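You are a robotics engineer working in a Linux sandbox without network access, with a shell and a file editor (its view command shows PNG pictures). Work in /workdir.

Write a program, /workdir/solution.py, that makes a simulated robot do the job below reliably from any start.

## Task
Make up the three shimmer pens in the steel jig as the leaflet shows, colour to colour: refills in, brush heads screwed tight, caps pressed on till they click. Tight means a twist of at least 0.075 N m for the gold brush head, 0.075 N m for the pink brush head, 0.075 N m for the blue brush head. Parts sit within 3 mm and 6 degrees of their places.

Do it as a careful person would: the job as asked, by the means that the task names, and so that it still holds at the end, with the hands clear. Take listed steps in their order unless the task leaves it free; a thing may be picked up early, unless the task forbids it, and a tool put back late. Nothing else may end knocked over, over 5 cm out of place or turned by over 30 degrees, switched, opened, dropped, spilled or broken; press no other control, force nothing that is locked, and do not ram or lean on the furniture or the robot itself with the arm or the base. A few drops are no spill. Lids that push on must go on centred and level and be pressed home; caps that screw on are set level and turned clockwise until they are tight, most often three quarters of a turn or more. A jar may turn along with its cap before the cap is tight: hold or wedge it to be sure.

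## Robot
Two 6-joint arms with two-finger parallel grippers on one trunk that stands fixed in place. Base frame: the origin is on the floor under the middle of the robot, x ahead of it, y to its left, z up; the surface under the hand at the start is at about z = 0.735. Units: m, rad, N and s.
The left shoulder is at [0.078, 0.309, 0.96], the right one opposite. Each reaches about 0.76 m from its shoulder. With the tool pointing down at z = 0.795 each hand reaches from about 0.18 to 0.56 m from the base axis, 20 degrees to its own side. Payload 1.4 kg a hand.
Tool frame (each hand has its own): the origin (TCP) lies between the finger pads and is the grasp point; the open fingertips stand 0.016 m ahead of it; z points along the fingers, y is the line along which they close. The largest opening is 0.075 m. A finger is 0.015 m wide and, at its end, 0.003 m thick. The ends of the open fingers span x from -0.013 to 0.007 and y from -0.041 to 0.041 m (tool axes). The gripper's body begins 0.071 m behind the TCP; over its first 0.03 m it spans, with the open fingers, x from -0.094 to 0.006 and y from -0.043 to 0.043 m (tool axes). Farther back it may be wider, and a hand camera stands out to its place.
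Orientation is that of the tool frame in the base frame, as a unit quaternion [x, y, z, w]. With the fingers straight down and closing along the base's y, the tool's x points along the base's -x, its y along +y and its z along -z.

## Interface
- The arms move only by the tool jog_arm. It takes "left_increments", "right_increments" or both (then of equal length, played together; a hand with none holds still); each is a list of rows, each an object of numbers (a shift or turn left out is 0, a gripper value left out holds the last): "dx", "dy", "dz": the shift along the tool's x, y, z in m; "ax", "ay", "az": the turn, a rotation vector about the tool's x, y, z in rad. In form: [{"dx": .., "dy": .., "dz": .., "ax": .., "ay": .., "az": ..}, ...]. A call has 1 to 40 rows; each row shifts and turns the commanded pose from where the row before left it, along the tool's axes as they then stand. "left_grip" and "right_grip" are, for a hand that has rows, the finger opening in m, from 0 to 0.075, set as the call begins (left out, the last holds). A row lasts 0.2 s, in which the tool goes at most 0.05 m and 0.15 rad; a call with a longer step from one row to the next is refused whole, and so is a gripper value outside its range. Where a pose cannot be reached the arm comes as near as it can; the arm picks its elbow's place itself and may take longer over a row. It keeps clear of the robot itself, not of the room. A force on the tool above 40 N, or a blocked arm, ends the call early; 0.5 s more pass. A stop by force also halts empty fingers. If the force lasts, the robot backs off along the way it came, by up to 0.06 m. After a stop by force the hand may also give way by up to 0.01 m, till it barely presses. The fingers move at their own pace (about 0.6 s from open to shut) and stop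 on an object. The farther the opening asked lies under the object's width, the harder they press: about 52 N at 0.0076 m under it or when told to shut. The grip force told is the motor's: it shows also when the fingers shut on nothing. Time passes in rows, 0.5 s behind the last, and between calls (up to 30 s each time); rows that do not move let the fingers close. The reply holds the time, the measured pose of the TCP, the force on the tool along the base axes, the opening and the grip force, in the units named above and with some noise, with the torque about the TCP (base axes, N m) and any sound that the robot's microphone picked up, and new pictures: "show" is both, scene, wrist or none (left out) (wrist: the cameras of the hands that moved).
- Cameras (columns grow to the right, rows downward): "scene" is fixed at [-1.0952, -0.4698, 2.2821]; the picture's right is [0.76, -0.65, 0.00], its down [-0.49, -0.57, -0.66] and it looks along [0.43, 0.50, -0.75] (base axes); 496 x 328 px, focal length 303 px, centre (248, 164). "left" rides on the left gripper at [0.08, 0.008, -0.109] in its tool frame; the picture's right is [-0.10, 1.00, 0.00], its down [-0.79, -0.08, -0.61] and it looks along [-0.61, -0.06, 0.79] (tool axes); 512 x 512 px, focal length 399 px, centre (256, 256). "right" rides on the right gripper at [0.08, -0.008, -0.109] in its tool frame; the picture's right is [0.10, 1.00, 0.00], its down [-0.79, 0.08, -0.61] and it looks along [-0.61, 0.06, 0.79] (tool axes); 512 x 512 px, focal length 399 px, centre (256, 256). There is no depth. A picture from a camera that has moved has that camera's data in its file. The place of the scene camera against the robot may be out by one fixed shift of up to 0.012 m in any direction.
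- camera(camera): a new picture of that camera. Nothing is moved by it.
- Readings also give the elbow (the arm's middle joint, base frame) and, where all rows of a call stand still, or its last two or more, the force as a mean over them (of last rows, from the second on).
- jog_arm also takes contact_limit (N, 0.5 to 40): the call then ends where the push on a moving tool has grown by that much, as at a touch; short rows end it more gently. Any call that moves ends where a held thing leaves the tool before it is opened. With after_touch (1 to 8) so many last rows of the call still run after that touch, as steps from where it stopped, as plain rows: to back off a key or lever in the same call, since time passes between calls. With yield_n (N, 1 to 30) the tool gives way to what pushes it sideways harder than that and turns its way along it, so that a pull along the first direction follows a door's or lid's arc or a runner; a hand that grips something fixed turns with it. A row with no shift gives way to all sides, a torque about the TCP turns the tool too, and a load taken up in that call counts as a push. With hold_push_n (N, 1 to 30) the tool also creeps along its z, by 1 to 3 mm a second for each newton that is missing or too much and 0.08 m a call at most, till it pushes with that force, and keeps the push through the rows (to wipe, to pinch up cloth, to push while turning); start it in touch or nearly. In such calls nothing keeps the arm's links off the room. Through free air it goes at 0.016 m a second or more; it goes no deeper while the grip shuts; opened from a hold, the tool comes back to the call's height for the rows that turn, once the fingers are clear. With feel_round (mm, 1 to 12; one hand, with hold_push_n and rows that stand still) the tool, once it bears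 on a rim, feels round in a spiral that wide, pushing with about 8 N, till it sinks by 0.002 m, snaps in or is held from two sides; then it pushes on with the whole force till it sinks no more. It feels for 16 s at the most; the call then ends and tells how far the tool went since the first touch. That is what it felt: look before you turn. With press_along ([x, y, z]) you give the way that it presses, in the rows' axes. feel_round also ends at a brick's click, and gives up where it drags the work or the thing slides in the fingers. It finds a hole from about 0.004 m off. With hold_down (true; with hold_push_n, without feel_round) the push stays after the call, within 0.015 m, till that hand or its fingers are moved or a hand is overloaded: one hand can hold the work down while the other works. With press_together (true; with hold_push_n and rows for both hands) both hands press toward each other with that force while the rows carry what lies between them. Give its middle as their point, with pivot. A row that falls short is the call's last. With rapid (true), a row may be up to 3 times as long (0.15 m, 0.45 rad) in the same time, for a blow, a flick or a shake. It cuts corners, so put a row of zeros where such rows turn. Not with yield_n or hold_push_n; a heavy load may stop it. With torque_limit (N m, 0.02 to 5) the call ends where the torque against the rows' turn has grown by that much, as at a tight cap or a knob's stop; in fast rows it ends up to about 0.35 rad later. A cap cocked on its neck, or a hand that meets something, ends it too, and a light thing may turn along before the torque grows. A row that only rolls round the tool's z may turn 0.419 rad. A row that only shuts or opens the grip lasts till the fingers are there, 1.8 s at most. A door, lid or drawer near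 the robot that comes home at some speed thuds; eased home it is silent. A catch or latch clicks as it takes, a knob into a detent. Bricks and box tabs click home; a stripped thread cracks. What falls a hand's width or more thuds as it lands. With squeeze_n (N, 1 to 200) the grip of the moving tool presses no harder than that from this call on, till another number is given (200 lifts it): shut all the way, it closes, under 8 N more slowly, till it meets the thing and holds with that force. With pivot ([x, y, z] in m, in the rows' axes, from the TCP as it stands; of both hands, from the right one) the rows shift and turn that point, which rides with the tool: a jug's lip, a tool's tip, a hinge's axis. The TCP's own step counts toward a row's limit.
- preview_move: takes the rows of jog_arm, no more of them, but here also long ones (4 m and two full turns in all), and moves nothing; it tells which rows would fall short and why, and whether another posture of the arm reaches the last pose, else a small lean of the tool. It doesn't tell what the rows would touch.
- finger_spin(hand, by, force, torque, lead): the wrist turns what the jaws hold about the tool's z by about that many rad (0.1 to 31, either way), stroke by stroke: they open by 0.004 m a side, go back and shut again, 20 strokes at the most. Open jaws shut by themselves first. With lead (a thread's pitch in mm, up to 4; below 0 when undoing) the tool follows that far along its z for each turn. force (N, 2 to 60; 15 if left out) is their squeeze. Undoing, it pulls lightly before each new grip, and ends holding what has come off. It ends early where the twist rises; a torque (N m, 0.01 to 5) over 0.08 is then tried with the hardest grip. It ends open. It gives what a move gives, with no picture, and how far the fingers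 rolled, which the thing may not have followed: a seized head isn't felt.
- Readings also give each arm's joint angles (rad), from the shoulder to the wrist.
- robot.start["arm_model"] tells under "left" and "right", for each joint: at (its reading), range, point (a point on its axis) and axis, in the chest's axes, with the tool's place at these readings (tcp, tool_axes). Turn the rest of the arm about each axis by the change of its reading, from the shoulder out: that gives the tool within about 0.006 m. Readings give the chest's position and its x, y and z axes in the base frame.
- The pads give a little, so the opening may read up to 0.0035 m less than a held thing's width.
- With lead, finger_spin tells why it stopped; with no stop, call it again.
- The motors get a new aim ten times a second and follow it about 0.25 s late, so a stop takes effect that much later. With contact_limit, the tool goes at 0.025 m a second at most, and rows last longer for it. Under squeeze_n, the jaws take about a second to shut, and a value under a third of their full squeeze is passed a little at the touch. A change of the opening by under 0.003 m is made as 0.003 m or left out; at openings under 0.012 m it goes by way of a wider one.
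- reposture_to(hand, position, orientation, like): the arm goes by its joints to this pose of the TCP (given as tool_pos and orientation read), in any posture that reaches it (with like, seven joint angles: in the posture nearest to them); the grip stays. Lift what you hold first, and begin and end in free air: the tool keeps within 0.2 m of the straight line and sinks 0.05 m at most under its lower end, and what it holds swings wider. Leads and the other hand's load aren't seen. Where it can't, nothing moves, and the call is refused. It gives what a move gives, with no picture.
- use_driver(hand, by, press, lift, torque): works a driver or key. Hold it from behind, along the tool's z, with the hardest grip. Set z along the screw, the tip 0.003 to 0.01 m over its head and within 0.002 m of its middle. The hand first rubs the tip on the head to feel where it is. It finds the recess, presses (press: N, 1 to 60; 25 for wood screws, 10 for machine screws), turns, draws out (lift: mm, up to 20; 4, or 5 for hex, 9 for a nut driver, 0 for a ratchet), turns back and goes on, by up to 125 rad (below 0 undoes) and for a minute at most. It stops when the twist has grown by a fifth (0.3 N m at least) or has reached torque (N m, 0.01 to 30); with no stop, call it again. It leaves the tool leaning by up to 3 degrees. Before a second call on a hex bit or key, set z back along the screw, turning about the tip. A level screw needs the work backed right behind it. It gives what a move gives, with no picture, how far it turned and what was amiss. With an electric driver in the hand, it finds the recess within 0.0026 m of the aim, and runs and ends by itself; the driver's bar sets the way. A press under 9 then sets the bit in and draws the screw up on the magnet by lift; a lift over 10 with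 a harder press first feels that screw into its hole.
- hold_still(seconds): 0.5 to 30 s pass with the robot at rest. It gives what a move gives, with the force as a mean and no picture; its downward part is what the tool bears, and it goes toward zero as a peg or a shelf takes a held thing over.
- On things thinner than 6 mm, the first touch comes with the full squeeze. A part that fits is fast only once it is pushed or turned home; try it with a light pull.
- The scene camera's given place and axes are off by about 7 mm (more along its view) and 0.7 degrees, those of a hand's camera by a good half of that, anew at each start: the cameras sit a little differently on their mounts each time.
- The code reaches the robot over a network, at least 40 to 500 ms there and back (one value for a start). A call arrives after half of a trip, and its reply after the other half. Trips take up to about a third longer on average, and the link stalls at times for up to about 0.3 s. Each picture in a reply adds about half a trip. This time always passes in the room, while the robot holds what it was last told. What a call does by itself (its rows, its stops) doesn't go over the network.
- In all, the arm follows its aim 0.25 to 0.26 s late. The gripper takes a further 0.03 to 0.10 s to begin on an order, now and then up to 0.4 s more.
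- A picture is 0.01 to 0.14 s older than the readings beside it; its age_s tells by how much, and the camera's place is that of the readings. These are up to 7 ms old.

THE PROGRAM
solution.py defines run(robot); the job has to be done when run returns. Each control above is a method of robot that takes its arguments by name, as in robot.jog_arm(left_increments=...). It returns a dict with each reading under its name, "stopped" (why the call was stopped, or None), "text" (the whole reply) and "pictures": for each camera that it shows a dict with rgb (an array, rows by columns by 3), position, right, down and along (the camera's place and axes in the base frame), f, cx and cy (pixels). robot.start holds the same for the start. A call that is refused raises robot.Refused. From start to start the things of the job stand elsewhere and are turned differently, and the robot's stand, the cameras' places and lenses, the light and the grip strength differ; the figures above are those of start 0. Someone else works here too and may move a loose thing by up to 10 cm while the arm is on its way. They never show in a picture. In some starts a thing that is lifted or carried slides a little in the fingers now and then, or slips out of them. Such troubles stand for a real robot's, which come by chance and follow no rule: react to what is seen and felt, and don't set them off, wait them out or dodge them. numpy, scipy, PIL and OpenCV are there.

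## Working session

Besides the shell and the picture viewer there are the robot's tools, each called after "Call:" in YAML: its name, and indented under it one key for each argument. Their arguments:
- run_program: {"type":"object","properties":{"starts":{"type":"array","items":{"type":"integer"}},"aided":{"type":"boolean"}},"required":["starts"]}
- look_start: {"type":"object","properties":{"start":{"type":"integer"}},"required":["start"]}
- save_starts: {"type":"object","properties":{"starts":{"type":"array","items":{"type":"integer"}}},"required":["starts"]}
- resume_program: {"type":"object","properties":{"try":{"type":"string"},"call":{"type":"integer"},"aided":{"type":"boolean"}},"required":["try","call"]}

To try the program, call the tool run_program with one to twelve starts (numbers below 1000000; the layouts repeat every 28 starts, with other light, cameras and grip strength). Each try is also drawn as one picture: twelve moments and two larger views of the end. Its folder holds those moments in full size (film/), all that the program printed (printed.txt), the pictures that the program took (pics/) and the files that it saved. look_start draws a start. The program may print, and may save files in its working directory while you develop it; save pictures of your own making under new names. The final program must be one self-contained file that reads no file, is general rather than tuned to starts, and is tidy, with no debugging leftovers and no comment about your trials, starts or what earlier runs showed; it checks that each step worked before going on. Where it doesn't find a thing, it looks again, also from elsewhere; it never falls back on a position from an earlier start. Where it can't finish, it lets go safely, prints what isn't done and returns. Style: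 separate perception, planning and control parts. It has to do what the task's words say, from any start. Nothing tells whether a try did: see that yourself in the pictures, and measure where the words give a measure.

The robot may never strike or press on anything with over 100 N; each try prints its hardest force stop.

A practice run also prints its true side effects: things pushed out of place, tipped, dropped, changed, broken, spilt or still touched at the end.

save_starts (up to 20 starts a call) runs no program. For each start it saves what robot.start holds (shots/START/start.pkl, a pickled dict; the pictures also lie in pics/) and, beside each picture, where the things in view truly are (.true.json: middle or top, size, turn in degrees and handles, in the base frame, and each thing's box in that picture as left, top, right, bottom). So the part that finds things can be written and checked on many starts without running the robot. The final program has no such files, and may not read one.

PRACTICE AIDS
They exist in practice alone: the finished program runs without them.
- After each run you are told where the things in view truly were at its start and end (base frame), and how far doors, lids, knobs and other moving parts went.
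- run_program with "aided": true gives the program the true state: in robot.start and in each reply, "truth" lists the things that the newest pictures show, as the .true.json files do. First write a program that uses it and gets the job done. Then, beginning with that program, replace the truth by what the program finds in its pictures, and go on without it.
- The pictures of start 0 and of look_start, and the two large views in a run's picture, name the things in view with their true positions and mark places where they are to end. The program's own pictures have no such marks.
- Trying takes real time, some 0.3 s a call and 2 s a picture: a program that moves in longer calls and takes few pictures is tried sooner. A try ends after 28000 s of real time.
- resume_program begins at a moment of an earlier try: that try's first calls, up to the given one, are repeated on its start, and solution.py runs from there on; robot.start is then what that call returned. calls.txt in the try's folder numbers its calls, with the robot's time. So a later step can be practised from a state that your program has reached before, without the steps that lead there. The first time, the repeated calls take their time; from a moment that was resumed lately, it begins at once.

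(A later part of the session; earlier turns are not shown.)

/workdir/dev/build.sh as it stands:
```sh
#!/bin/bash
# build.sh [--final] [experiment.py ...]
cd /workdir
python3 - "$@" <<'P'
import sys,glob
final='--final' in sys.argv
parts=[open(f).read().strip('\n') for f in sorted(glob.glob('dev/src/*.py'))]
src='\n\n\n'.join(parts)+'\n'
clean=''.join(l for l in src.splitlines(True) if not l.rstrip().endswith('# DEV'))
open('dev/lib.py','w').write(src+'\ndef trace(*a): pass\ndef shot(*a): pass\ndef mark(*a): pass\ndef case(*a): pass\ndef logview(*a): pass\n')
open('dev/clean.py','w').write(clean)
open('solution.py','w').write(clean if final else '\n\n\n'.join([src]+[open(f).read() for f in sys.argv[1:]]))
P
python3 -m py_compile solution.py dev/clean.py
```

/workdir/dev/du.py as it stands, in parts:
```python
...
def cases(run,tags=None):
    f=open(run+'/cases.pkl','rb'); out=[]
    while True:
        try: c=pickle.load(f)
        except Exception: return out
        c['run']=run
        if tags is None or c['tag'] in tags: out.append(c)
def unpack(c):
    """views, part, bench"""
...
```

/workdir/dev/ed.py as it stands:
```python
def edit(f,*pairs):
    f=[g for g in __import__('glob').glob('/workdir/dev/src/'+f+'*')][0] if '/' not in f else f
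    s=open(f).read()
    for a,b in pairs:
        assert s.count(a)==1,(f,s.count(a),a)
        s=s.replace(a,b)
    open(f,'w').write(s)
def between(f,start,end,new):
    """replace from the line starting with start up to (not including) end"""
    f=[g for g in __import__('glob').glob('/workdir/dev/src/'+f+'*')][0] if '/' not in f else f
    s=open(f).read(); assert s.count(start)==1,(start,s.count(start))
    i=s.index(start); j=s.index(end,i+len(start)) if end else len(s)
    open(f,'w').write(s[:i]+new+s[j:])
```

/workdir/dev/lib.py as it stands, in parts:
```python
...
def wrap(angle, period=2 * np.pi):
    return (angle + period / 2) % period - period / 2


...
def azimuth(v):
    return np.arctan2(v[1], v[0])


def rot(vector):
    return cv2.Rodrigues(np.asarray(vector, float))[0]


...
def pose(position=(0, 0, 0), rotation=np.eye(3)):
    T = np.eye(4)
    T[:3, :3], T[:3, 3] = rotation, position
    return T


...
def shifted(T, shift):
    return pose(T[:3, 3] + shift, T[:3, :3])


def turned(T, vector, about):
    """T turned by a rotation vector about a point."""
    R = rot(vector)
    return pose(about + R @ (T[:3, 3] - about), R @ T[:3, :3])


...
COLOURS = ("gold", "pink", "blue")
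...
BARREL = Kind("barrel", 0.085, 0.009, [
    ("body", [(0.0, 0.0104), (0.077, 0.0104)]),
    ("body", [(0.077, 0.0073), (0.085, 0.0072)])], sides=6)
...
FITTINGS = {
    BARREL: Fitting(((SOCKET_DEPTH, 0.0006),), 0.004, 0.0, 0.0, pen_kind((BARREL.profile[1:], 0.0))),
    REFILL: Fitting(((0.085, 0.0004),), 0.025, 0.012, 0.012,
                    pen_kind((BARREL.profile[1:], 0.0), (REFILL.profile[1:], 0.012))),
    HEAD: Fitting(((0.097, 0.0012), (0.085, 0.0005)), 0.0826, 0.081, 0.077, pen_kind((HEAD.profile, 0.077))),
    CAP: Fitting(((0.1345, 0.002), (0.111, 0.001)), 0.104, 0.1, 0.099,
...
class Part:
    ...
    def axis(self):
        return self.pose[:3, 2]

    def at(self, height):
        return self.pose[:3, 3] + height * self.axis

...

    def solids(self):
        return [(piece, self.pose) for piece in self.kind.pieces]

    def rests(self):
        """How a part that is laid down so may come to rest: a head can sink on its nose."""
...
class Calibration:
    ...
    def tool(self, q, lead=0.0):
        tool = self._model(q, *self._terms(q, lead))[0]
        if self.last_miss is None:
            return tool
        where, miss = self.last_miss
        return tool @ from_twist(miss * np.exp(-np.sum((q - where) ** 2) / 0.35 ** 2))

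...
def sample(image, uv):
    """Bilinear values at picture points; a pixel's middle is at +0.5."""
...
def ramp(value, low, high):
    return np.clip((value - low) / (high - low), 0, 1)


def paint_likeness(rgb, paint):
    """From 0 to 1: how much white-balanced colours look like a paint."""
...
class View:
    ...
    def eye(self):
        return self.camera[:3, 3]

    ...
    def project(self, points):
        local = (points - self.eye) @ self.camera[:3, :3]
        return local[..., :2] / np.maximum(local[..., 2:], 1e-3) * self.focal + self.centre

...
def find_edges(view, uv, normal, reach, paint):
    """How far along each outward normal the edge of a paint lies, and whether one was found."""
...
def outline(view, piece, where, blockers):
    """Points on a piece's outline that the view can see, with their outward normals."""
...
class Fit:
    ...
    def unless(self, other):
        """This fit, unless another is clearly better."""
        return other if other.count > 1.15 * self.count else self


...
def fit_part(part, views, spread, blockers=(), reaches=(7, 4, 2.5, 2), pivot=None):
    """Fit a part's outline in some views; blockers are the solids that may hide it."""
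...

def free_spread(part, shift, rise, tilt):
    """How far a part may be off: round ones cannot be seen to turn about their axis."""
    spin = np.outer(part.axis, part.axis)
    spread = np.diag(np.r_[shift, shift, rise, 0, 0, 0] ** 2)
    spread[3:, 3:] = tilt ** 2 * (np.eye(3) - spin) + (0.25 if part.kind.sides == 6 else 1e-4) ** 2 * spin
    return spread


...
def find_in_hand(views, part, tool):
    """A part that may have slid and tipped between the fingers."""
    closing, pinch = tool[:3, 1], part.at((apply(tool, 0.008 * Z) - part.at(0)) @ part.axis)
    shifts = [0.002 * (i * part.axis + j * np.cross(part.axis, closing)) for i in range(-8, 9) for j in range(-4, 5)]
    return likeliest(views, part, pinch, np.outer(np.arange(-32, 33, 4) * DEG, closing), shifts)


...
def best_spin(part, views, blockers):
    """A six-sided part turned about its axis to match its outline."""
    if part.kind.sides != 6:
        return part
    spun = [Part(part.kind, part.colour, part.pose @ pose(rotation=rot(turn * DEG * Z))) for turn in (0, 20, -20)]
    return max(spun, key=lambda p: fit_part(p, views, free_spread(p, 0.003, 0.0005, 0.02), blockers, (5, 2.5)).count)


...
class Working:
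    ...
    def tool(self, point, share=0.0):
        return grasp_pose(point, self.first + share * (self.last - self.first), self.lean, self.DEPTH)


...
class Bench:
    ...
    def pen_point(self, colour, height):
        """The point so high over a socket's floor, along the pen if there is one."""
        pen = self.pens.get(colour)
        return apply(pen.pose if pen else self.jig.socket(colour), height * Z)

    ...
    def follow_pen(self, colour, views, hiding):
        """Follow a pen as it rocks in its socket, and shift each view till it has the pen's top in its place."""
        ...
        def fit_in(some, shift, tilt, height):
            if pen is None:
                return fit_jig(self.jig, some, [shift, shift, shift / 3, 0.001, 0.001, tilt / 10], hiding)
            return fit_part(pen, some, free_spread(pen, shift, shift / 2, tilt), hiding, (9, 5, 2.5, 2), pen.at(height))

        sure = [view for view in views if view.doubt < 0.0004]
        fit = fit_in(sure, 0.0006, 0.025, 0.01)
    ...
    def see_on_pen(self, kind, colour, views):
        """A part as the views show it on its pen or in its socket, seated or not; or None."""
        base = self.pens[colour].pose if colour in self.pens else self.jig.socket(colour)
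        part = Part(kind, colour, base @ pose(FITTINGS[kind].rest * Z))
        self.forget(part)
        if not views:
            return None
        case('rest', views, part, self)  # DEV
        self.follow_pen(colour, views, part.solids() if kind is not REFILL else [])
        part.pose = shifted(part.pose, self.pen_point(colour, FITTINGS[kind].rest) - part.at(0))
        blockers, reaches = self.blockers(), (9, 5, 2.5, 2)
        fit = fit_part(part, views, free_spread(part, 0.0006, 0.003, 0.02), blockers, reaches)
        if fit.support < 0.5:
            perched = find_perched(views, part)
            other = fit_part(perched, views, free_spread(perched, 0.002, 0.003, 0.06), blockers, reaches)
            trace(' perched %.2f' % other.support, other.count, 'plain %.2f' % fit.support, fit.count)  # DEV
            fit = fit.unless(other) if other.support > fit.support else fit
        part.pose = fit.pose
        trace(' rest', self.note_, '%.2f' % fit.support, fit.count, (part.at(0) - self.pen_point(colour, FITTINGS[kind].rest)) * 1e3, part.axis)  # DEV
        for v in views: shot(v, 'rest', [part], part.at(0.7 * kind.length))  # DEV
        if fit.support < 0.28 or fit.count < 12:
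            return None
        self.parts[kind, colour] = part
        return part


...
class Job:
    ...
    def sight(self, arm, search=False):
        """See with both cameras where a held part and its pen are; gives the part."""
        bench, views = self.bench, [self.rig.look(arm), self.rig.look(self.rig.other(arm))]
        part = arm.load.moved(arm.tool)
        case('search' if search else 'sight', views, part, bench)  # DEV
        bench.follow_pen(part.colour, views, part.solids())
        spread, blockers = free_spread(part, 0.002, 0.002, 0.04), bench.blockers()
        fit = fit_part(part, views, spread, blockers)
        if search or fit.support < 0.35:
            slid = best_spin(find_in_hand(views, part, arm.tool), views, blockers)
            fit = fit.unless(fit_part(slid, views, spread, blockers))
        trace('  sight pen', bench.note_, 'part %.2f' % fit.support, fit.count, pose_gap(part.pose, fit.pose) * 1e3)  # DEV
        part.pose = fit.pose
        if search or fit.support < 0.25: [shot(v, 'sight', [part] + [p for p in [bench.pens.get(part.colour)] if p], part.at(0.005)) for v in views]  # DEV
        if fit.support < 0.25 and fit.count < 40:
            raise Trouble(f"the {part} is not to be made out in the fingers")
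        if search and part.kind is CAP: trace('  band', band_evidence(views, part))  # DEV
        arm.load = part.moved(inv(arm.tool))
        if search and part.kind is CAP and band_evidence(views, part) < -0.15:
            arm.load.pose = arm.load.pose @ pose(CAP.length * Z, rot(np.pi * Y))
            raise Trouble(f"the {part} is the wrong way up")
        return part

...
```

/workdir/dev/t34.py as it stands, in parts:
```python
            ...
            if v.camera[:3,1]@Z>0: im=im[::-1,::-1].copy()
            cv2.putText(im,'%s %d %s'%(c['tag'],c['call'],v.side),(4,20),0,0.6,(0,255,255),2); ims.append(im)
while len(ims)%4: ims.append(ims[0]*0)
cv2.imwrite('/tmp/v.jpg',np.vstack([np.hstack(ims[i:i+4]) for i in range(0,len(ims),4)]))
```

```bash
cd /workdir/dev; python3 - <<'E'
from ed import *
edit('04',('''def free_spread(part, shift, rise, tilt):
    """How far a part may be off: round ones cannot be seen to turn about their axis."""
    spin = np.outer(part.axis, part.axis)
    spread = np.diag(np.r_[shift, shift, rise, 0, 0, 0] ** 2)
    spread[3:, 3:] = tilt ** 2 * (np.eye(3) - spin) + (0.25 if part.kind.sides == 6 else 1e-4) ** 2 * spin
    return spread
''','''def free_spread(part, shift, rise, tilt, spin=0.25):
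    """How far a part may be off: round ones cannot be seen to turn about their axis."""
    along = np.outer(part.axis, part.axis)
    spread = np.diag(np.r_[shift, shift, rise, 0, 0, 0] ** 2)
    spread[3:, 3:] = tilt ** 2 * (np.eye(3) - along) + (spin if part.kind.sides == 6 else 1e-4) ** 2 * along
    return spread
'''))
edit('02',('''    def solids(self):
        return [(piece, self.pose) for piece in self.kind.pieces]

    def rests''','''    def square_to(self, direction):
        """Turn the part about its axis, by the least angle that has a flat face this way."""
        spin = wrap(azimuth(direction @ self.pose[:3, :3]) - np.pi / 2, 2 * np.pi / self.kind.sides)
        self.pose = self.pose @ pose(rotation=rot(spin * Z))

    def solids(self):
        return [(piece, self.pose) for piece in self.kind.pieces]

    def rests'''))
edit('08',('''            return fit_part(pen, some, free_spread(pen, shift, shift / 2, tilt), hiding, (9, 5, 2.5, 2), pen.at(height))

''','''            return fit_part(pen, some, free_spread(pen, shift, shift / 2, tilt, 0.03), hiding, (9, 5, 2.5, 2), pen.at(height))

        if pen:
            pen.square_to(self.jig.pose[:3, 1])
'''),
('''free_spread(part, 0.0006, 0.003, 0.02), blockers, reaches)''','''free_spread(part, 0.0006, 0.003, 0.02, 0.03), blockers, reaches)'''))
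edit('09',('''        spread, blockers = free_spread(part, 0.002, 0.002, 0.04), bench.blockers()
''','''        if part.kind is BARREL:
            part.square_to(arm.tool[:3, 1])
        spread, blockers = free_spread(part, 0.002, 0.002, 0.04, 0.003), bench.blockers()
'''),
('''            slid = best_spin(find_in_hand(views, part, arm.tool), views, blockers)
            fit = fit.unless(fit_part(slid, views, spread, blockers))''','''            fit = fit.unless(fit_part(find_in_hand(views, part, arm.tool), views, spread, blockers))'''))
E
./build.sh dev/x0.py
cat > bm.py <<'E'
from du import *
import collections, lib, multiprocessing as mp
def pick(pattern='031',gap=45):
    out=[]
    for run in sorted(glob.glob(f'/workdir/runs/{pattern}_start*')):
        last={}
        for c in cases(run,('sight',)):
            key=(c['part'][0],c['part'][1])
            if c['call']-last.get(key,-100)<gap or len([o for o in out if o['run']==run and o['part'][:2]==key])>=2: continue
            last[key]=c['call']; out.append(c)
    return out
def one(c):
    res=[]
    for seed in (0,1):
        rng=np.random.default_rng(seed+c['call'])
        views,part,b=unpack(c); tool=views[0].meta['hands'][views[0].side=='right'][0]
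        pen=b.pens.get(part.colour)
        if pen: pen.pose=turned(pen.pose,rng.normal(0,0.008,3)*(1,1,0),pen.at(0.01))
        part.pose=shifted(turned(part.pose,rng.normal(0,0.015,3)*(1,1,0),part.middle),rng.normal(0,0.0007,3))
        if part.kind is BARREL: part.square_to(tool[:3,1])
        try: b.follow_pen(part.colour,views,part.solids())
        except Trouble: return None
        f=fit_part(part,views,free_spread(part,0.002,0.002,0.04,0.003),b.blockers())
        sup=[float(n.split('/')[0]) for n in b.note_]
        res.append(np.r_[sup,f.support,f.count,(f.pose[:3,3]-b.pen_point(part.colour,FITTINGS[part.kind].mouths[-1][0]))*1e3])
    return np.array(res)
def bench(cs,label=''):
    with mp.Pool(2) as p: R=p.map(one,cs)
    G=collections.defaultdict(list)
    for c,r in zip(cs,R): G[c['part'][1],c['part'][0]].append(r)
    print(label)
    for k in sorted(G):
        g=np.array([r for r in G[k] if r is not None]); d=np.linalg.norm(g[:,0,5:7]-g[:,1,5:7],axis=1); dz=np.abs(g[:,0,7]-g[:,1,7])
        print('  %-5s %-10s n %2d fail %d  pen own %.2f/%.2f obs %.2f/%.2f part %.2f/%.2f  rep xy %.2f/%.2f z %.2f/%.2f'%(*k,len(G[k]),len(G[k])-len(g),g[...,1].mean(),g[...,1].min(),g[...,2].mean(),g[...,2].min(),g[...,3].mean(),g[...,3].min(),d.mean(),d.max(),dz.mean(),dz.max()))
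    return R
if __name__=='__main__':
    cs=pick(); R=bench(cs); pickle.dump((cs,R),open('/tmp/bm0.pkl','wb'))
E
export OMP_NUM_THREADS=1 OPENBLAS_NUM_THREADS=1; time python3 bm.py
```

```text
  blue  barrel     n 11 fail 0  pen own 0.95/0.86 obs 0.90/0.87 part 0.76/0.69  rep xy 0.02/0.06 z 0.02/0.06
  blue  brush head n  7 fail 0  pen own 0.76/0.64 obs 0.72/0.57 part 0.60/0.52  rep xy 0.15/0.40 z 0.09/0.24
  blue  cap        n  6 fail 0  pen own 0.62/0.52 obs 0.73/0.69 part 0.43/0.20  rep xy 1.27/4.64 z 0.09/0.14
  blue  refill     n 12 fail 0  pen own 0.46/0.00 obs 0.84/0.76 part 0.83/0.73  rep xy 0.17/0.54 z 0.12/0.40
  gold  barrel     n 12 fail 0  pen own 0.89/0.11 obs 0.93/0.42 part 0.58/0.45  rep xy 0.12/0.40 z 0.28/1.64
  gold  brush head n 17 fail 0  pen own 0.48/0.22 obs 0.64/0.44 part 0.49/0.29  rep xy 0.43/2.63 z 0.34/2.42
  gold  cap        n 11 fail 0  pen own 0.44/0.33 obs 0.66/0.56 part 0.57/0.40  rep xy 0.88/2.61 z 0.31/1.13
  gold  refill     n 12 fail 0  pen own 0.35/0.20 obs 0.75/0.51 part 0.61/0.51  rep xy 0.42/1.53 z 0.17/0.72
  pink  barrel     n 11 fail 0  pen own 0.96/0.92 obs 0.95/0.92 part 0.79/0.71  rep xy 0.04/0.28 z 0.34/2.10
  pink  refill     n 12 fail 0  pen own 0.57/0.00 obs 0.85/0.75 part 0.86/0.82  rep xy 0.11/0.38 z 0.17/0.51
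real	0m32.394s
user	1m1.499s
sys	0m0.661s
```

```bash
cd /workdir/dev; cat > t38.py <<'E'
from bm import *
cs,R=pickle.load(open('/tmp/bm0.pkl','rb'))
def show(c,scale=3.5):
    views,part,b=unpack(c); tool=views[0].meta['hands'][views[0].side=='right'][0]; pen=b.pens.get(part.colour)
    if part.kind is BARREL: part.square_to(tool[:3,1])
    b.follow_pen(part.colour,views,part.solids())
    f=fit_part(part,views,free_spread(part,0.002,0.002,0.04,0.003),b.blockers()); part.pose=f.pose
    ims=[]
    for v in views:
        centre=part.at(-0.008); sc=float(np.linalg.norm(v.eye-centre)/0.075)
        im=cv2.resize((np.clip(v.rgb[...,::-1]/255,0,1)**0.7*255).astype('u1'),None,fx=sc,fy=sc,interpolation=cv2.INTER_CUBIC)
        for t in [part]+([pen] if pen else []):
            bl=b.blockers(t)+([] if t is part else part.solids())
            own=[(p,t.pose,-0.0001) for p in t.kind.pieces]+[(p,w,0.0005) for p,w in bl]+[(p,w,0.0) for p,w in v.hands]
            for p in t.kind.pieces:
                if p.paint=='metal': continue
                P,N=outline(v,p,t.pose,own)
                if not len(P): continue
                uv=v.project(P); g,ok=lib.find_edges(v,uv,N,4,t.colour if p.paint=='body' else p.paint)
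                for a,n,gg,o in zip(uv,N,g,ok):
                    cv2.circle(im,tuple(((a*sc-0.5)*8).astype(int).tolist()),8,(0,0,255),-1,cv2.LINE_AA,3)
                    if o: cv2.circle(im,tuple((((a+gg*n)*sc-0.5)*8).astype(int).tolist()),10,(255,255,0),-1,cv2.LINE_AA,3)
        im=cv2.getRectSubPix(im,(260,520),tuple(map(float,v.project(centre)*sc)))
        if v.camera[:3,1]@Z>0: im=im[::-1,::-1].copy()
        cv2.putText(im,'%s %d %s'%(c['run'][-7:],c['call'],v.side),(4,16),0,0.5,(0,255,255),1); ims.append(im)
    return ims
def sheet(cc):
    ims=sum([show(c) for c in cc],[])
    while len(ims)%6: ims.append(ims[0]*0)
    cv2.imwrite('/tmp/v.jpg',np.vstack([np.hstack(ims[i:i+6]) for i in range(0,len(ims),6)]),[1,90])
if __name__=='__main__':
    d=[np.linalg.norm(r[0,5:7]-r[1,5:7]) for r in R]; o=np.argsort(d)[::-1][:6]
    print([(int(i),cs[i]['part'][:2],round(d[i],2)) for i in o]); sheet([cs[i] for i in o])
E
python3 t38.py
```

```text
[(110, ('cap', 'blue'), np.float64(4.64)), (98, ('brush head', 'gold'), np.float64(2.63)), (79, ('cap', 'gold'), np.float64(2.61)), (7, ('cap', 'gold'), np.float64(2.25)), (48, ('cap', 'gold'), np.float64(1.95)), (15, ('brush head', 'gold'), np.float64(1.89))]
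```

View /tmp/v.jpg

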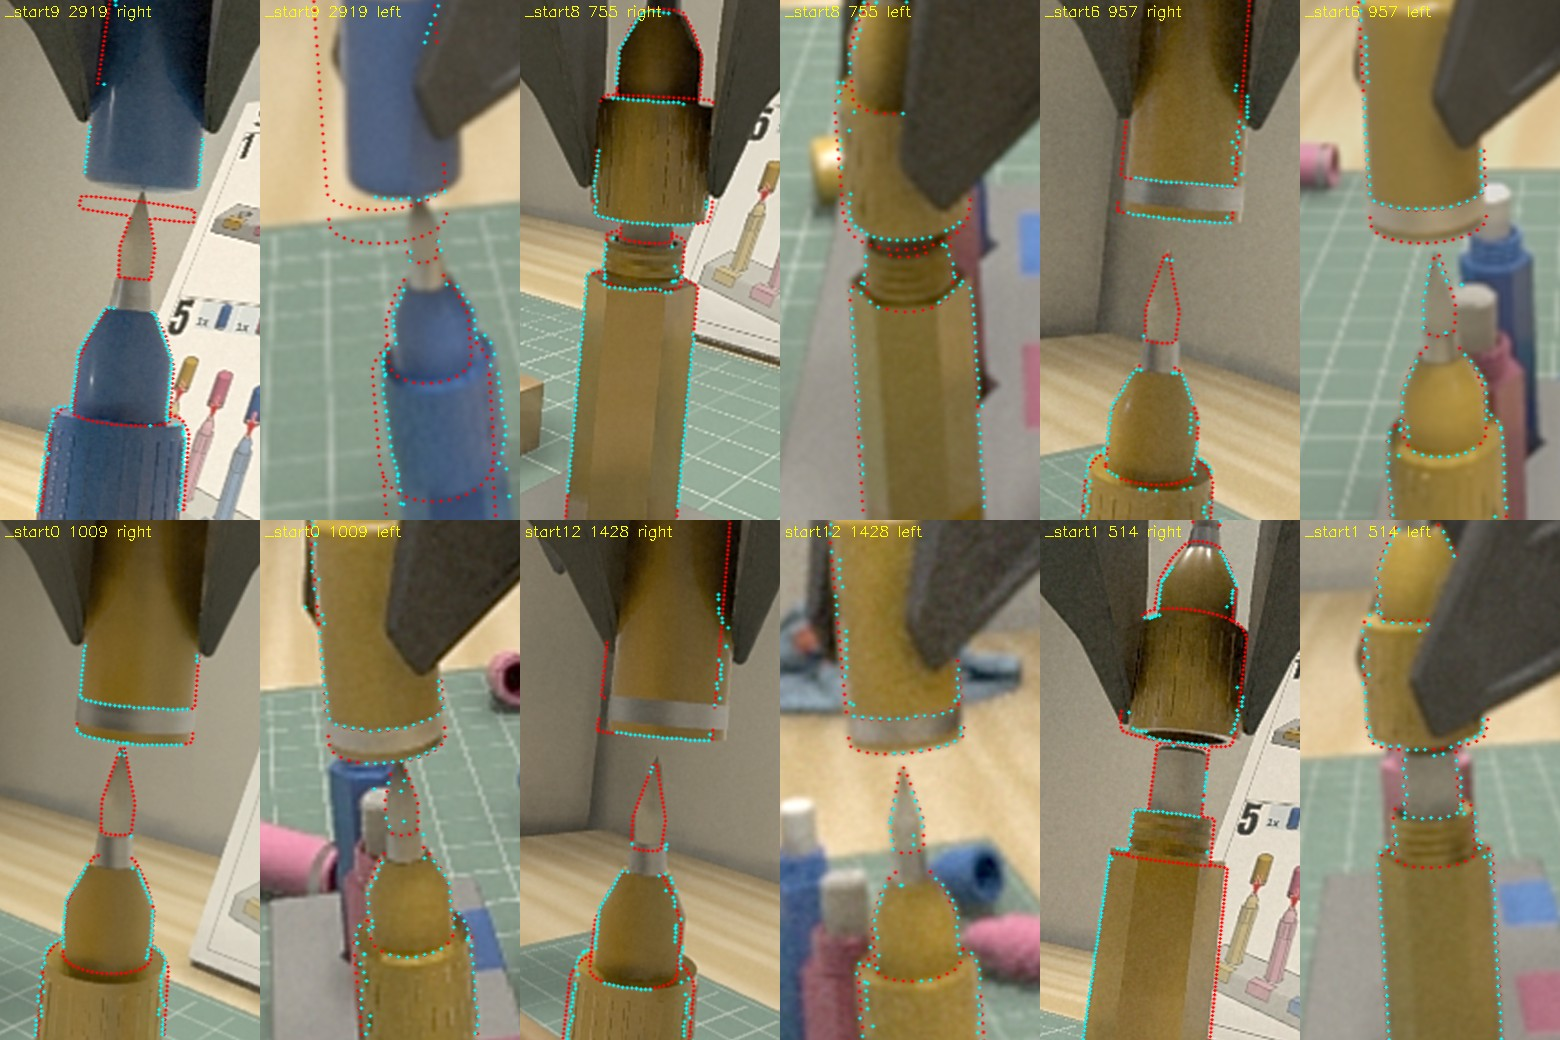

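```bash
cd /workdir/dev; cat > t39.py <<'E'
from bm import *
import bm
def rim_likeness(rgb,paint,w):
    like=paint_likeness(rgb,paint)
    if paint=='gold':
        r,g,b=np.moveaxis(rgb,-1,0); top=rgb.max(axis=-1)+6
        like=(1-w)*like+w*ramp((g-b)/top,0.15,0.27)*ramp((r-g)/top,-0.06,0.03)*ramp(top,22,40)
    return like
def make(w=0.6,floor=0.3,fine=2.6,tang=(-1,0,1),k=1.0,thr=0.9):
    def find_edges(view, uv, normal, reach, paint):
        steps = np.arange(-reach - 2.5, reach + 2.6, 0.5)
        tangent = np.c_[-normal[:, 1], normal[:, 0]]
        line = uv[:, None] + steps[:, None] * normal[:, None]
        profile = np.mean([sample(view.rgb, line + k_ * tangent[:, None]) for k_ in tang], axis=0)
        change = profile[:, 2:] - profile[:, :-2]
        grey = change.mean(axis=2, keepdims=True)
        strength = np.sqrt(grey[..., 0] ** 2 + 1.5 * ((change - grey) ** 2).sum(axis=2))
        like = rim_likeness(profile, paint,w)
        middle, offsets = strength[:, 4:-4], steps[5:-5]
        before = np.maximum(like[:, 1:-9], like[:, :-10])
        after = np.minimum(like[:, 9:-1], like[:, 10:])
        peak = (middle >= strength[:, 3:-5]) & (middle >= strength[:, 5:-3])
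        fl=floor*(reach<fine)
        score = peak * np.sqrt(middle) * (fl+(1-fl)*np.maximum(before - k * after, 0)) * np.exp(-0.5 * (offsets / reach) ** 2)
        best, rows = score.argmax(axis=1), np.arange(len(uv))
        around = np.arange(-2, 3)
        mass = np.maximum(strength[rows[:, None], best[:, None] + 4 + around] - 0.5 * middle[rows, best, None], 0)
        return offsets[best] + 0.5 * (mass @ around) / (mass.sum(axis=1) + 1e-6), score[rows, best] > thr
    return find_edges
def brief(cs,label):
    with mp.Pool(2) as p: R=p.map(one,cs)
    s=label+'\n  '
    for hue in COLOURS:
      for kinds in (('barrel','refill'),('brush head','cap')):
        g=np.array([r for c,r in zip(cs,R) if r is not None and c['part'][1]==hue and c['part'][0] in kinds])
        if not len(g): continue
        d=np.linalg.norm(g[:,0,5:7]-g[:,1,5:7],axis=1)
        s+='%s%s %.2f %.2f %.2f rep %.2f/%.2f | '%(hue[0],kinds[0][:2],g[...,1].mean(),g[...,2].mean(),g[...,3].mean(),d.mean(),np.percentile(d,90))
    print(s,flush=True); return R
if __name__=='__main__':
    cs,R=pickle.load(open('/tmp/bm0.pkl','rb')); cs=[c for c in cs if not (c['part'][:2]==('cap','blue') and c['run'][-1] in '59') and not (c['run'].endswith('12') and c['call']>280)]
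    for kw in (dict(w=0,floor=0,k=0.8),dict(floor=0,k=0.8),dict(w=0,floor=0.3),dict(),dict(tang=(-2,-1,0,1,2)),dict(tang=(-2,-1,0,1,2),fine=5.1),dict(tang=(-2,-1,0,1,2),floor=0.4,fine=5.1),dict(tang=(-3,-1.5,0,1.5,3),floor=0.4,fine=10)):
        lib.find_edges=make(**kw); brief(cs,str(kw))
E
export OMP_NUM_THREADS=1 OPENBLAS_NUM_THREADS=1; time python3 t39.py
```

```text
{'w': 0, 'floor': 0, 'k': 0.8}
  gba 0.65 0.86 0.59 rep 0.29/0.80 | gbr 0.49 0.66 0.53 rep 0.58/2.11 | pba 0.77 0.90 0.82 rep 0.07/0.16 | bba 0.73 0.87 0.80 rep 0.08/0.25 | bbr 0.72 0.72 0.61 rep 0.31/0.65 | 
{'floor': 0, 'k': 0.8}
  gba 0.82 0.88 0.77 rep 0.22/0.29 | gbr 0.64 0.78 0.66 rep 0.27/0.45 | pba 0.77 0.90 0.82 rep 0.08/0.16 | bba 0.73 0.88 0.80 rep 0.08/0.25 | bbr 0.72 0.72 0.61 rep 0.31/0.65 | 
{'w': 0, 'floor': 0.3}
  gba 0.78 0.90 0.80 rep 0.17/0.47 | gbr 0.78 0.86 0.79 rep 0.47/1.47 | pba 0.83 0.92 0.88 rep 0.06/0.12 | bba 0.77 0.92 0.88 rep 0.06/0.12 | bbr 0.84 0.88 0.80 rep 0.29/0.59 | 
{}
  gba 0.88 0.91 0.84 rep 0.14/0.06 | gbr 0.80 0.88 0.81 rep 0.39/0.94 | pba 0.83 0.92 0.88 rep 0.07/0.12 | bba 0.77 0.92 0.88 rep 0.05/0.11 | bbr 0.84 0.88 0.80 rep 0.29/0.59 | 
{'tang': (-2, -1, 0, 1, 2)}
  gba 0.88 0.91 0.84 rep 0.16/0.12 | gbr 0.80 0.88 0.81 rep 0.37/0.97 | pba 0.84 0.93 0.88 rep 0.06/0.08 | bba 0.77 0.92 0.88 rep 0.05/0.10 | bbr 0.84 0.87 0.78 rep 0.26/0.56 | 
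{'tang': (-2, -1, 0, 1, 2), 'fine': 5.1}
  gba 0.88 0.91 0.85 rep 0.13/0.08 | gbr 0.80 0.88 0.80 rep 0.40/1.14 | pba 0.83 0.93 0.88 rep 0.10/0.11 | bba 0.77 0.93 0.88 rep 0.24/0.15 | bbr 0.85 0.87 0.79 rep 0.17/0.39 | 
{'tang': (-2, -1, 0, 1, 2), 'floor': 0.4, 'fine': 5.1}
  gba 0.92 0.92 0.86 rep 0.11/0.07 | gbr 0.84 0.90 0.82 rep 0.37/0.53 | pba 0.86 0.93 0.89 rep 0.12/0.13 | bba 0.80 0.94 0.90 rep 0.25/0.32 | bbr 0.86 0.90 0.80 rep 0.37/0.68 | 
{'tang': (-3, -1.5, 0, 1.5, 3), 'floor': 0.4, 'fine': 10}
  gba 0.91 0.93 0.87 rep 0.22/0.34 | gbr 0.84 0.91 0.80 rep 0.57/0.60 | pba 0.85 0.94 0.89 rep 0.05/0.13 | bba 0.78 0.95 0.89 rep 0.21/0.30 | bbr 0.87 0.88 0.79 rep 0.68/1.26 | 
real	2m45.425s
user	5m21.246s
sys	0m3.187s
```

```bash
cd /workdir/dev; cat > t40.py <<'E'
from t39 import *
import t38
cs,R=pickle.load(open('/tmp/bm0.pkl','rb')); cs=[c for c in cs if not (c['part'][:2]==('cap','blue') and c['run'][-1] in '59') and not (c['run'].endswith('12') and c['call']>280)]
lib.find_edges=make(tang=(-2,-1,0,1,2),floor=0.35,fine=5.1)
R=brief(cs,'')
d=[np.linalg.norm(r[0,5:7]-r[1,5:7]) for r in R]; o=np.argsort(d)[::-1][:12]
for i in o: print(cs[i]['run'][-7:],cs[i]['call'],cs[i]['part'][:2],round(d[i],2),[ '%.2f'%(v['doubt']*1e3) for v in cs[i]['views']],R[i][0],R[i][1])
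t38.sheet([cs[i] for i in o[:6]])
E
export OMP_NUM_THREADS=1 OPENBLAS_NUM_THREADS=1; time python3 t40.py
```

```text
  gba 0.90 0.92 0.86 rep 0.15/0.08 | gbr 0.83 0.89 0.82 rep 0.47/1.25 | pba 0.85 0.93 0.88 rep 0.10/0.10 | bba 0.79 0.94 0.89 rep 0.23/0.18 | bbr 0.85 0.89 0.79 rep 0.37/0.71 | 
start10 299 ('refill', 'blue') 3.93 ['inf', '0.25'] [  0.96   0.     0.98   0.95 265.    -2.86  -5.09   2.97] [  0.96   0.     0.96   0.95 264.    -0.51  -1.94   3.29]
_start1 514 ('brush head', 'gold') 3.1 ['inf', '0.30'] [  0.92   0.87   0.93   0.75 148.     0.56   0.18  13.28] [ 0.92  0.86  0.93  0.41 87.    0.12  3.25 15.46]
_start1 346 ('refill', 'gold') 2.49 ['0.22', '0.68'] [  0.8    0.8    0.93   0.88 214.    -0.37  -1.08   2.9 ] [  0.79   0.79   0.93   0.68 178.     0.78   1.13   2.68]
start10 851 ('brush head', 'gold') 2.45 ['inf', '0.28'] [  0.85   0.86   0.85   0.67 139.     2.84  -0.04   4.57] [  0.91   0.86   0.9    0.78 153.     3.18   2.39   4.26]
start11 1310 ('cap', 'blue') 2.0 ['inf', '0.46'] [  0.     0.9    0.9    0.89 158.    -0.15   0.24  25.86] [  0.     0.93   0.88   0.61 117.    -0.68  -1.69  25.61]
_start0 1009 ('cap', 'gold') 1.29 ['inf', '0.38'] [  0.88   0.76   0.91   0.81 153.     1.46   0.46  26.12] [  0.88   0.76   0.92   0.99 167.     1.56  -0.82  25.95]
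_start6 526 ('brush head', 'gold') 1.2 ['0.38', '0.43'] [  0.84   0.84   0.88   0.74 151.    -1.47  -0.68  11.63] [  0.82   0.84   0.88   0.72 145.    -0.43  -0.09  11.76]
start10 654 ('refill', 'pink') 0.96 ['0.43', '0.28'] [  0.91   0.     0.93   0.91 250.    -0.9   -0.72   3.5 ] [  0.89   0.     0.88   0.92 252.    -0.38   0.09   3.55]
_start9 2578 ('cap', 'gold') 0.69 ['inf', '0.34'] [  0.86   0.77   0.88   0.82 158.     0.3    0.04  24.57] [  0.86   0.75   0.88   0.88 180.    -0.08  -0.53  24.09]
start11 523 ('brush head', 'gold') 0.47 ['0.71', '0.28'] [  0.91   0.81   0.92   0.85 173.     1.19  -0.43  15.91] [  0.92   0.82   0.92   0.82 168.     1.61  -0.21  15.96]
_start8 755 ('brush head', 'gold') 0.45 ['0.33', '0.40'] [  0.88   0.89   0.86   0.7  159.    -0.19  -0.23   3.67] [  0.91   0.91   0.89   0.82 184.    -0.53  -0.53   3.57]
_start2 171 ('barrel', 'pink') 0.42 ['0.18', '0.18'] [  1.     1.     1.     0.8  219.     0.5   -1.45   4.87] [  1.     1.     1.     0.9  256.     0.92  -1.46   4.35]
real	0m26.241s
user	0m49.053s
sys	0m0.474s
```

View /tmp/v.jpg

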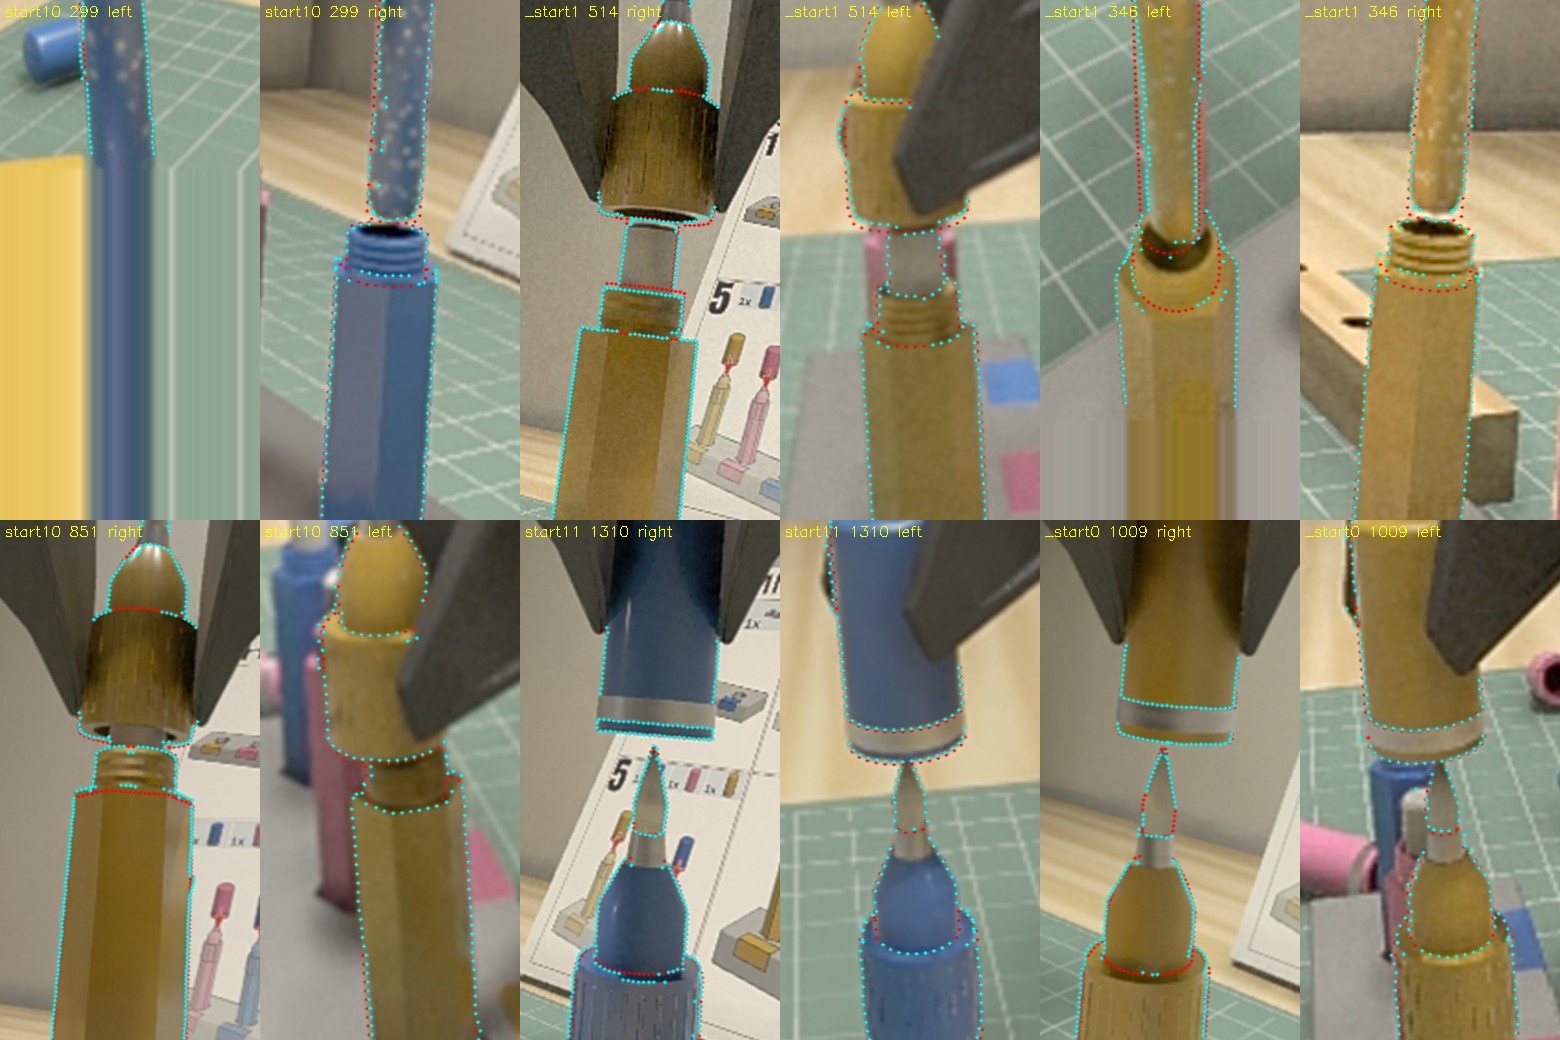

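```bash
cd /workdir; f(){ awk -v a=$2 -v b=$3 '$1>=a && $1<=b' runs/031_start$1/trace.txt | grep -E "direct|dipped|MISSED|gap|TROUBLE|lowered|rest" | awk '/gap/{g=$0;n++;next} {if(g!=""){print g, "n="n; g="";n=0} print}' | cut -c1-130 | sed 's/  */ /g'; echo; }; f 8 640 1030; f 12 690 1060; f 7 690 886
```

```text
 680 919 direct gold brush head right [ 441.53 -405.68 752.6 ] [0.28 0.93 0.25] cost 0.00 lean 55 open 0.040 
 708 963 gap [ 0.27 -1.1 -0. -0. -0. 0. ] height 2.6 n=1
 712 967 dipped [-1.35 0.5 -4.03]
 729 983 gap [-0.18 0.17 -0. -0. -0. -0. ] height 4.1 n=3
 737 991 dipped [ 2.59 1.04 -1.02]
 737 991 MISSED
 776 1026 gap [-0.2 -0.31 -0. 21.9 -0. 8.65] height 2.7 n=9
 784 1034 dipped [ 0.1 0.82 -1.51]
 784 1034 MISSED
 831 1076 gap [ 0.29 0.25 -0.88 21.44 -0. 32.12] height 5.4 n=10
 839 1085 dipped [ 0.02 0.33 -1.35]
 839 1085 MISSED
 860 1105 gap [-0.32 -0.3 -0. 0. 0. 0.92] height 3.9 n=3
 868 1113 dipped [-0.56 -0.1 -1.85]
 868 1113 MISSED
 923 1163 gap [ 0.28 -0.12 -0.45 25.73 -8.09 0. ] height 4.9 n=12
 931 1171 dipped [-0.08 1.43 -1.36]
 931 1171 MISSED
 956 1196 gap [-0.23 0.31 0.25 0. 0. 0. ] height 1.7 n=4
 964 1205 dipped [ 2.12 4.36 -0.69]
 964 1205 MISSED
 966 1208 TROUBLE brush head gold the gold brush head does not find its way in
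 986 1235 gap [ 0.78 0.12 -0.14 0. 0. 0. ] height 4.6 n=1
 990 1239 dipped [-1.81 -0.73 -6.22]
 996 1245 gap [-0.39 -0.18 -0.05 0. 0. 0. ] height 3.4 n=1
1004 1253 dipped [ 0.33 -0.21 -4.17]
1004 1253 lowered, over release by -1.9
1009 1258 rest ['0.65', '0.68/89 d0.40[-0.06 0.2 0.03]', '0.58/47 d0.31[ 0.24 0.05 -0.01]'] 0.72 183 [ 0.19 0.16 -0.1 ] [0.0

 702 905 gap [-0.26 0.12 -0.29 0. 0. -0. ] height 4.7 n=5
 706 908 dipped [ 0.25 -0.96 -7.65]
 706 908 lowered, over release by 52.1
 708 917 lowered, over release by -1.6
 713 922 rest ['0.34', '0.40/52 d0.21[-0.34 1.14 -0.17]', '0.79/81 d0.77[-4.27 2.52 0.46]'] 0.60 47 [-0.06 0.55 2.33] [-0.0
 724 937 direct gold brush head right [ 454.76 -348.67 751.93] [ 0.71 0.7 -0.01] cost 0.00 lean 63 open 0.040 
 755 981 gap [-0.73 -0.25 -0.23 -0. 0.66 0. ] height 2.5 n=2
 763 988 dipped [3.29 2.19 1.43]
 763 988 MISSED
 786 1010 gap [ 0.05 0.17 -0.23 0. 0. 0. ] height 3.8 n=3
 794 1017 dipped [2.98 2.3 1.26]
 794 1017 MISSED
 821 1043 gap [ -0.32 0.08 -0.23 -16.72 6.67 -0. ] height 3.1 n=3
 829 1051 dipped [3.62 3.05 0.39]
 829 1051 MISSED
 894 1107 gap [-0.79 0.68 -0.23 63.8 0. 77.04] height 4.2 n=12
 903 1116 dipped [0.65 1.24 0.21]
 903 1116 MISSED
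 918 1130 gap [-0.42 -0.35 -0.23 5.28 -0. 0. ] height 2.5 n=2
 926 1138 dipped [3.21 3.38 1.39]
 926 1138 MISSED
 965 1171 gap [ 0.24 0.4 -0.23 -0. 12.9 0. ] height 3.2 n=6
 973 1179 dipped [1.58 0.78 0.64]
 973 1179 MISSED
 975 1182 TROUBLE brush head gold the gold brush head does not find its way in
 996 1208 gap [-0.95 0.05 -0.01 -3.76 0. 0. ] height 4.3 n=1
1002 1214 dipped [ 0.16 -1.85 -5.76]
1008 1219 gap [ 0.05 -0.27 -0.01 -0. 0. 0. ] height 3.0 n=1
1012 1222 dipped [-0.28 -0.9 -4.56]
1012 1222 lowered, over release by -2.2
1017 1227 rest ['0.78', '0.61/85 d0.58[ 0.23 0.08 -0.69]', '0.78/42 d0.24[-0.01 -0.11 0.05]'] 0.64 147 [ 0.14 0.13 -0.14] [-0.

 700 959 direct blue brush head right [ 364.59 -302.17 745.41] [ 0.92 0.39 -0. ] cost 0.00 lean 70 open 0.040 
 731 1000 gap [-0.03 0.57 -0.03 -0. 0. -0. ] height 4.3 n=2
 735 1003 dipped [-3.26 -2.25 -8.42]
 745 1011 gap [ 0.23 0.14 -0.02 -0. -0. -0. ] height 4.0 n=2
 753 1018 dipped [-0.51 -0.2 -0.29]
 753 1018 MISSED
 779 1036 gap [ 0.27 0.19 -0.02 0. -0. -0. ] height 2.4 n=5
 787 1043 dipped [ 1.1 0.79 -1.36]
 787 1043 MISSED
 800 1053 gap [-0.35 0.29 -0.02 -0. -0. 0. ] height 3.7 n=2
 808 1060 dipped [ 2.21 0.89 -2.1 ]
 808 1060 MISSED
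 826 1074 gap [ 0.23 0.23 -0.02 0. -0. -0. ] height 4.0 n=3
 834 1081 dipped [ 0.71 0.46 -1.92]
 834 1081 MISSED
 853 1092 gap [-0.47 -0.15 -0.02 -0. -0. -0. ] height 4.1 n=5
 861 1099 dipped [ 0.98 1.35 -2.01]
 861 1099 MISSED
 875 1110 gap [ 0.01 0.06 -0.02 -0. -0. -0. ] height 4.5 n=2
 883 1117 dipped [ 0.01 -0.65 -0.35]
 883 1117 MISSED
 885 1119 TROUBLE brush head blue the blue brush head does not find its way in
```

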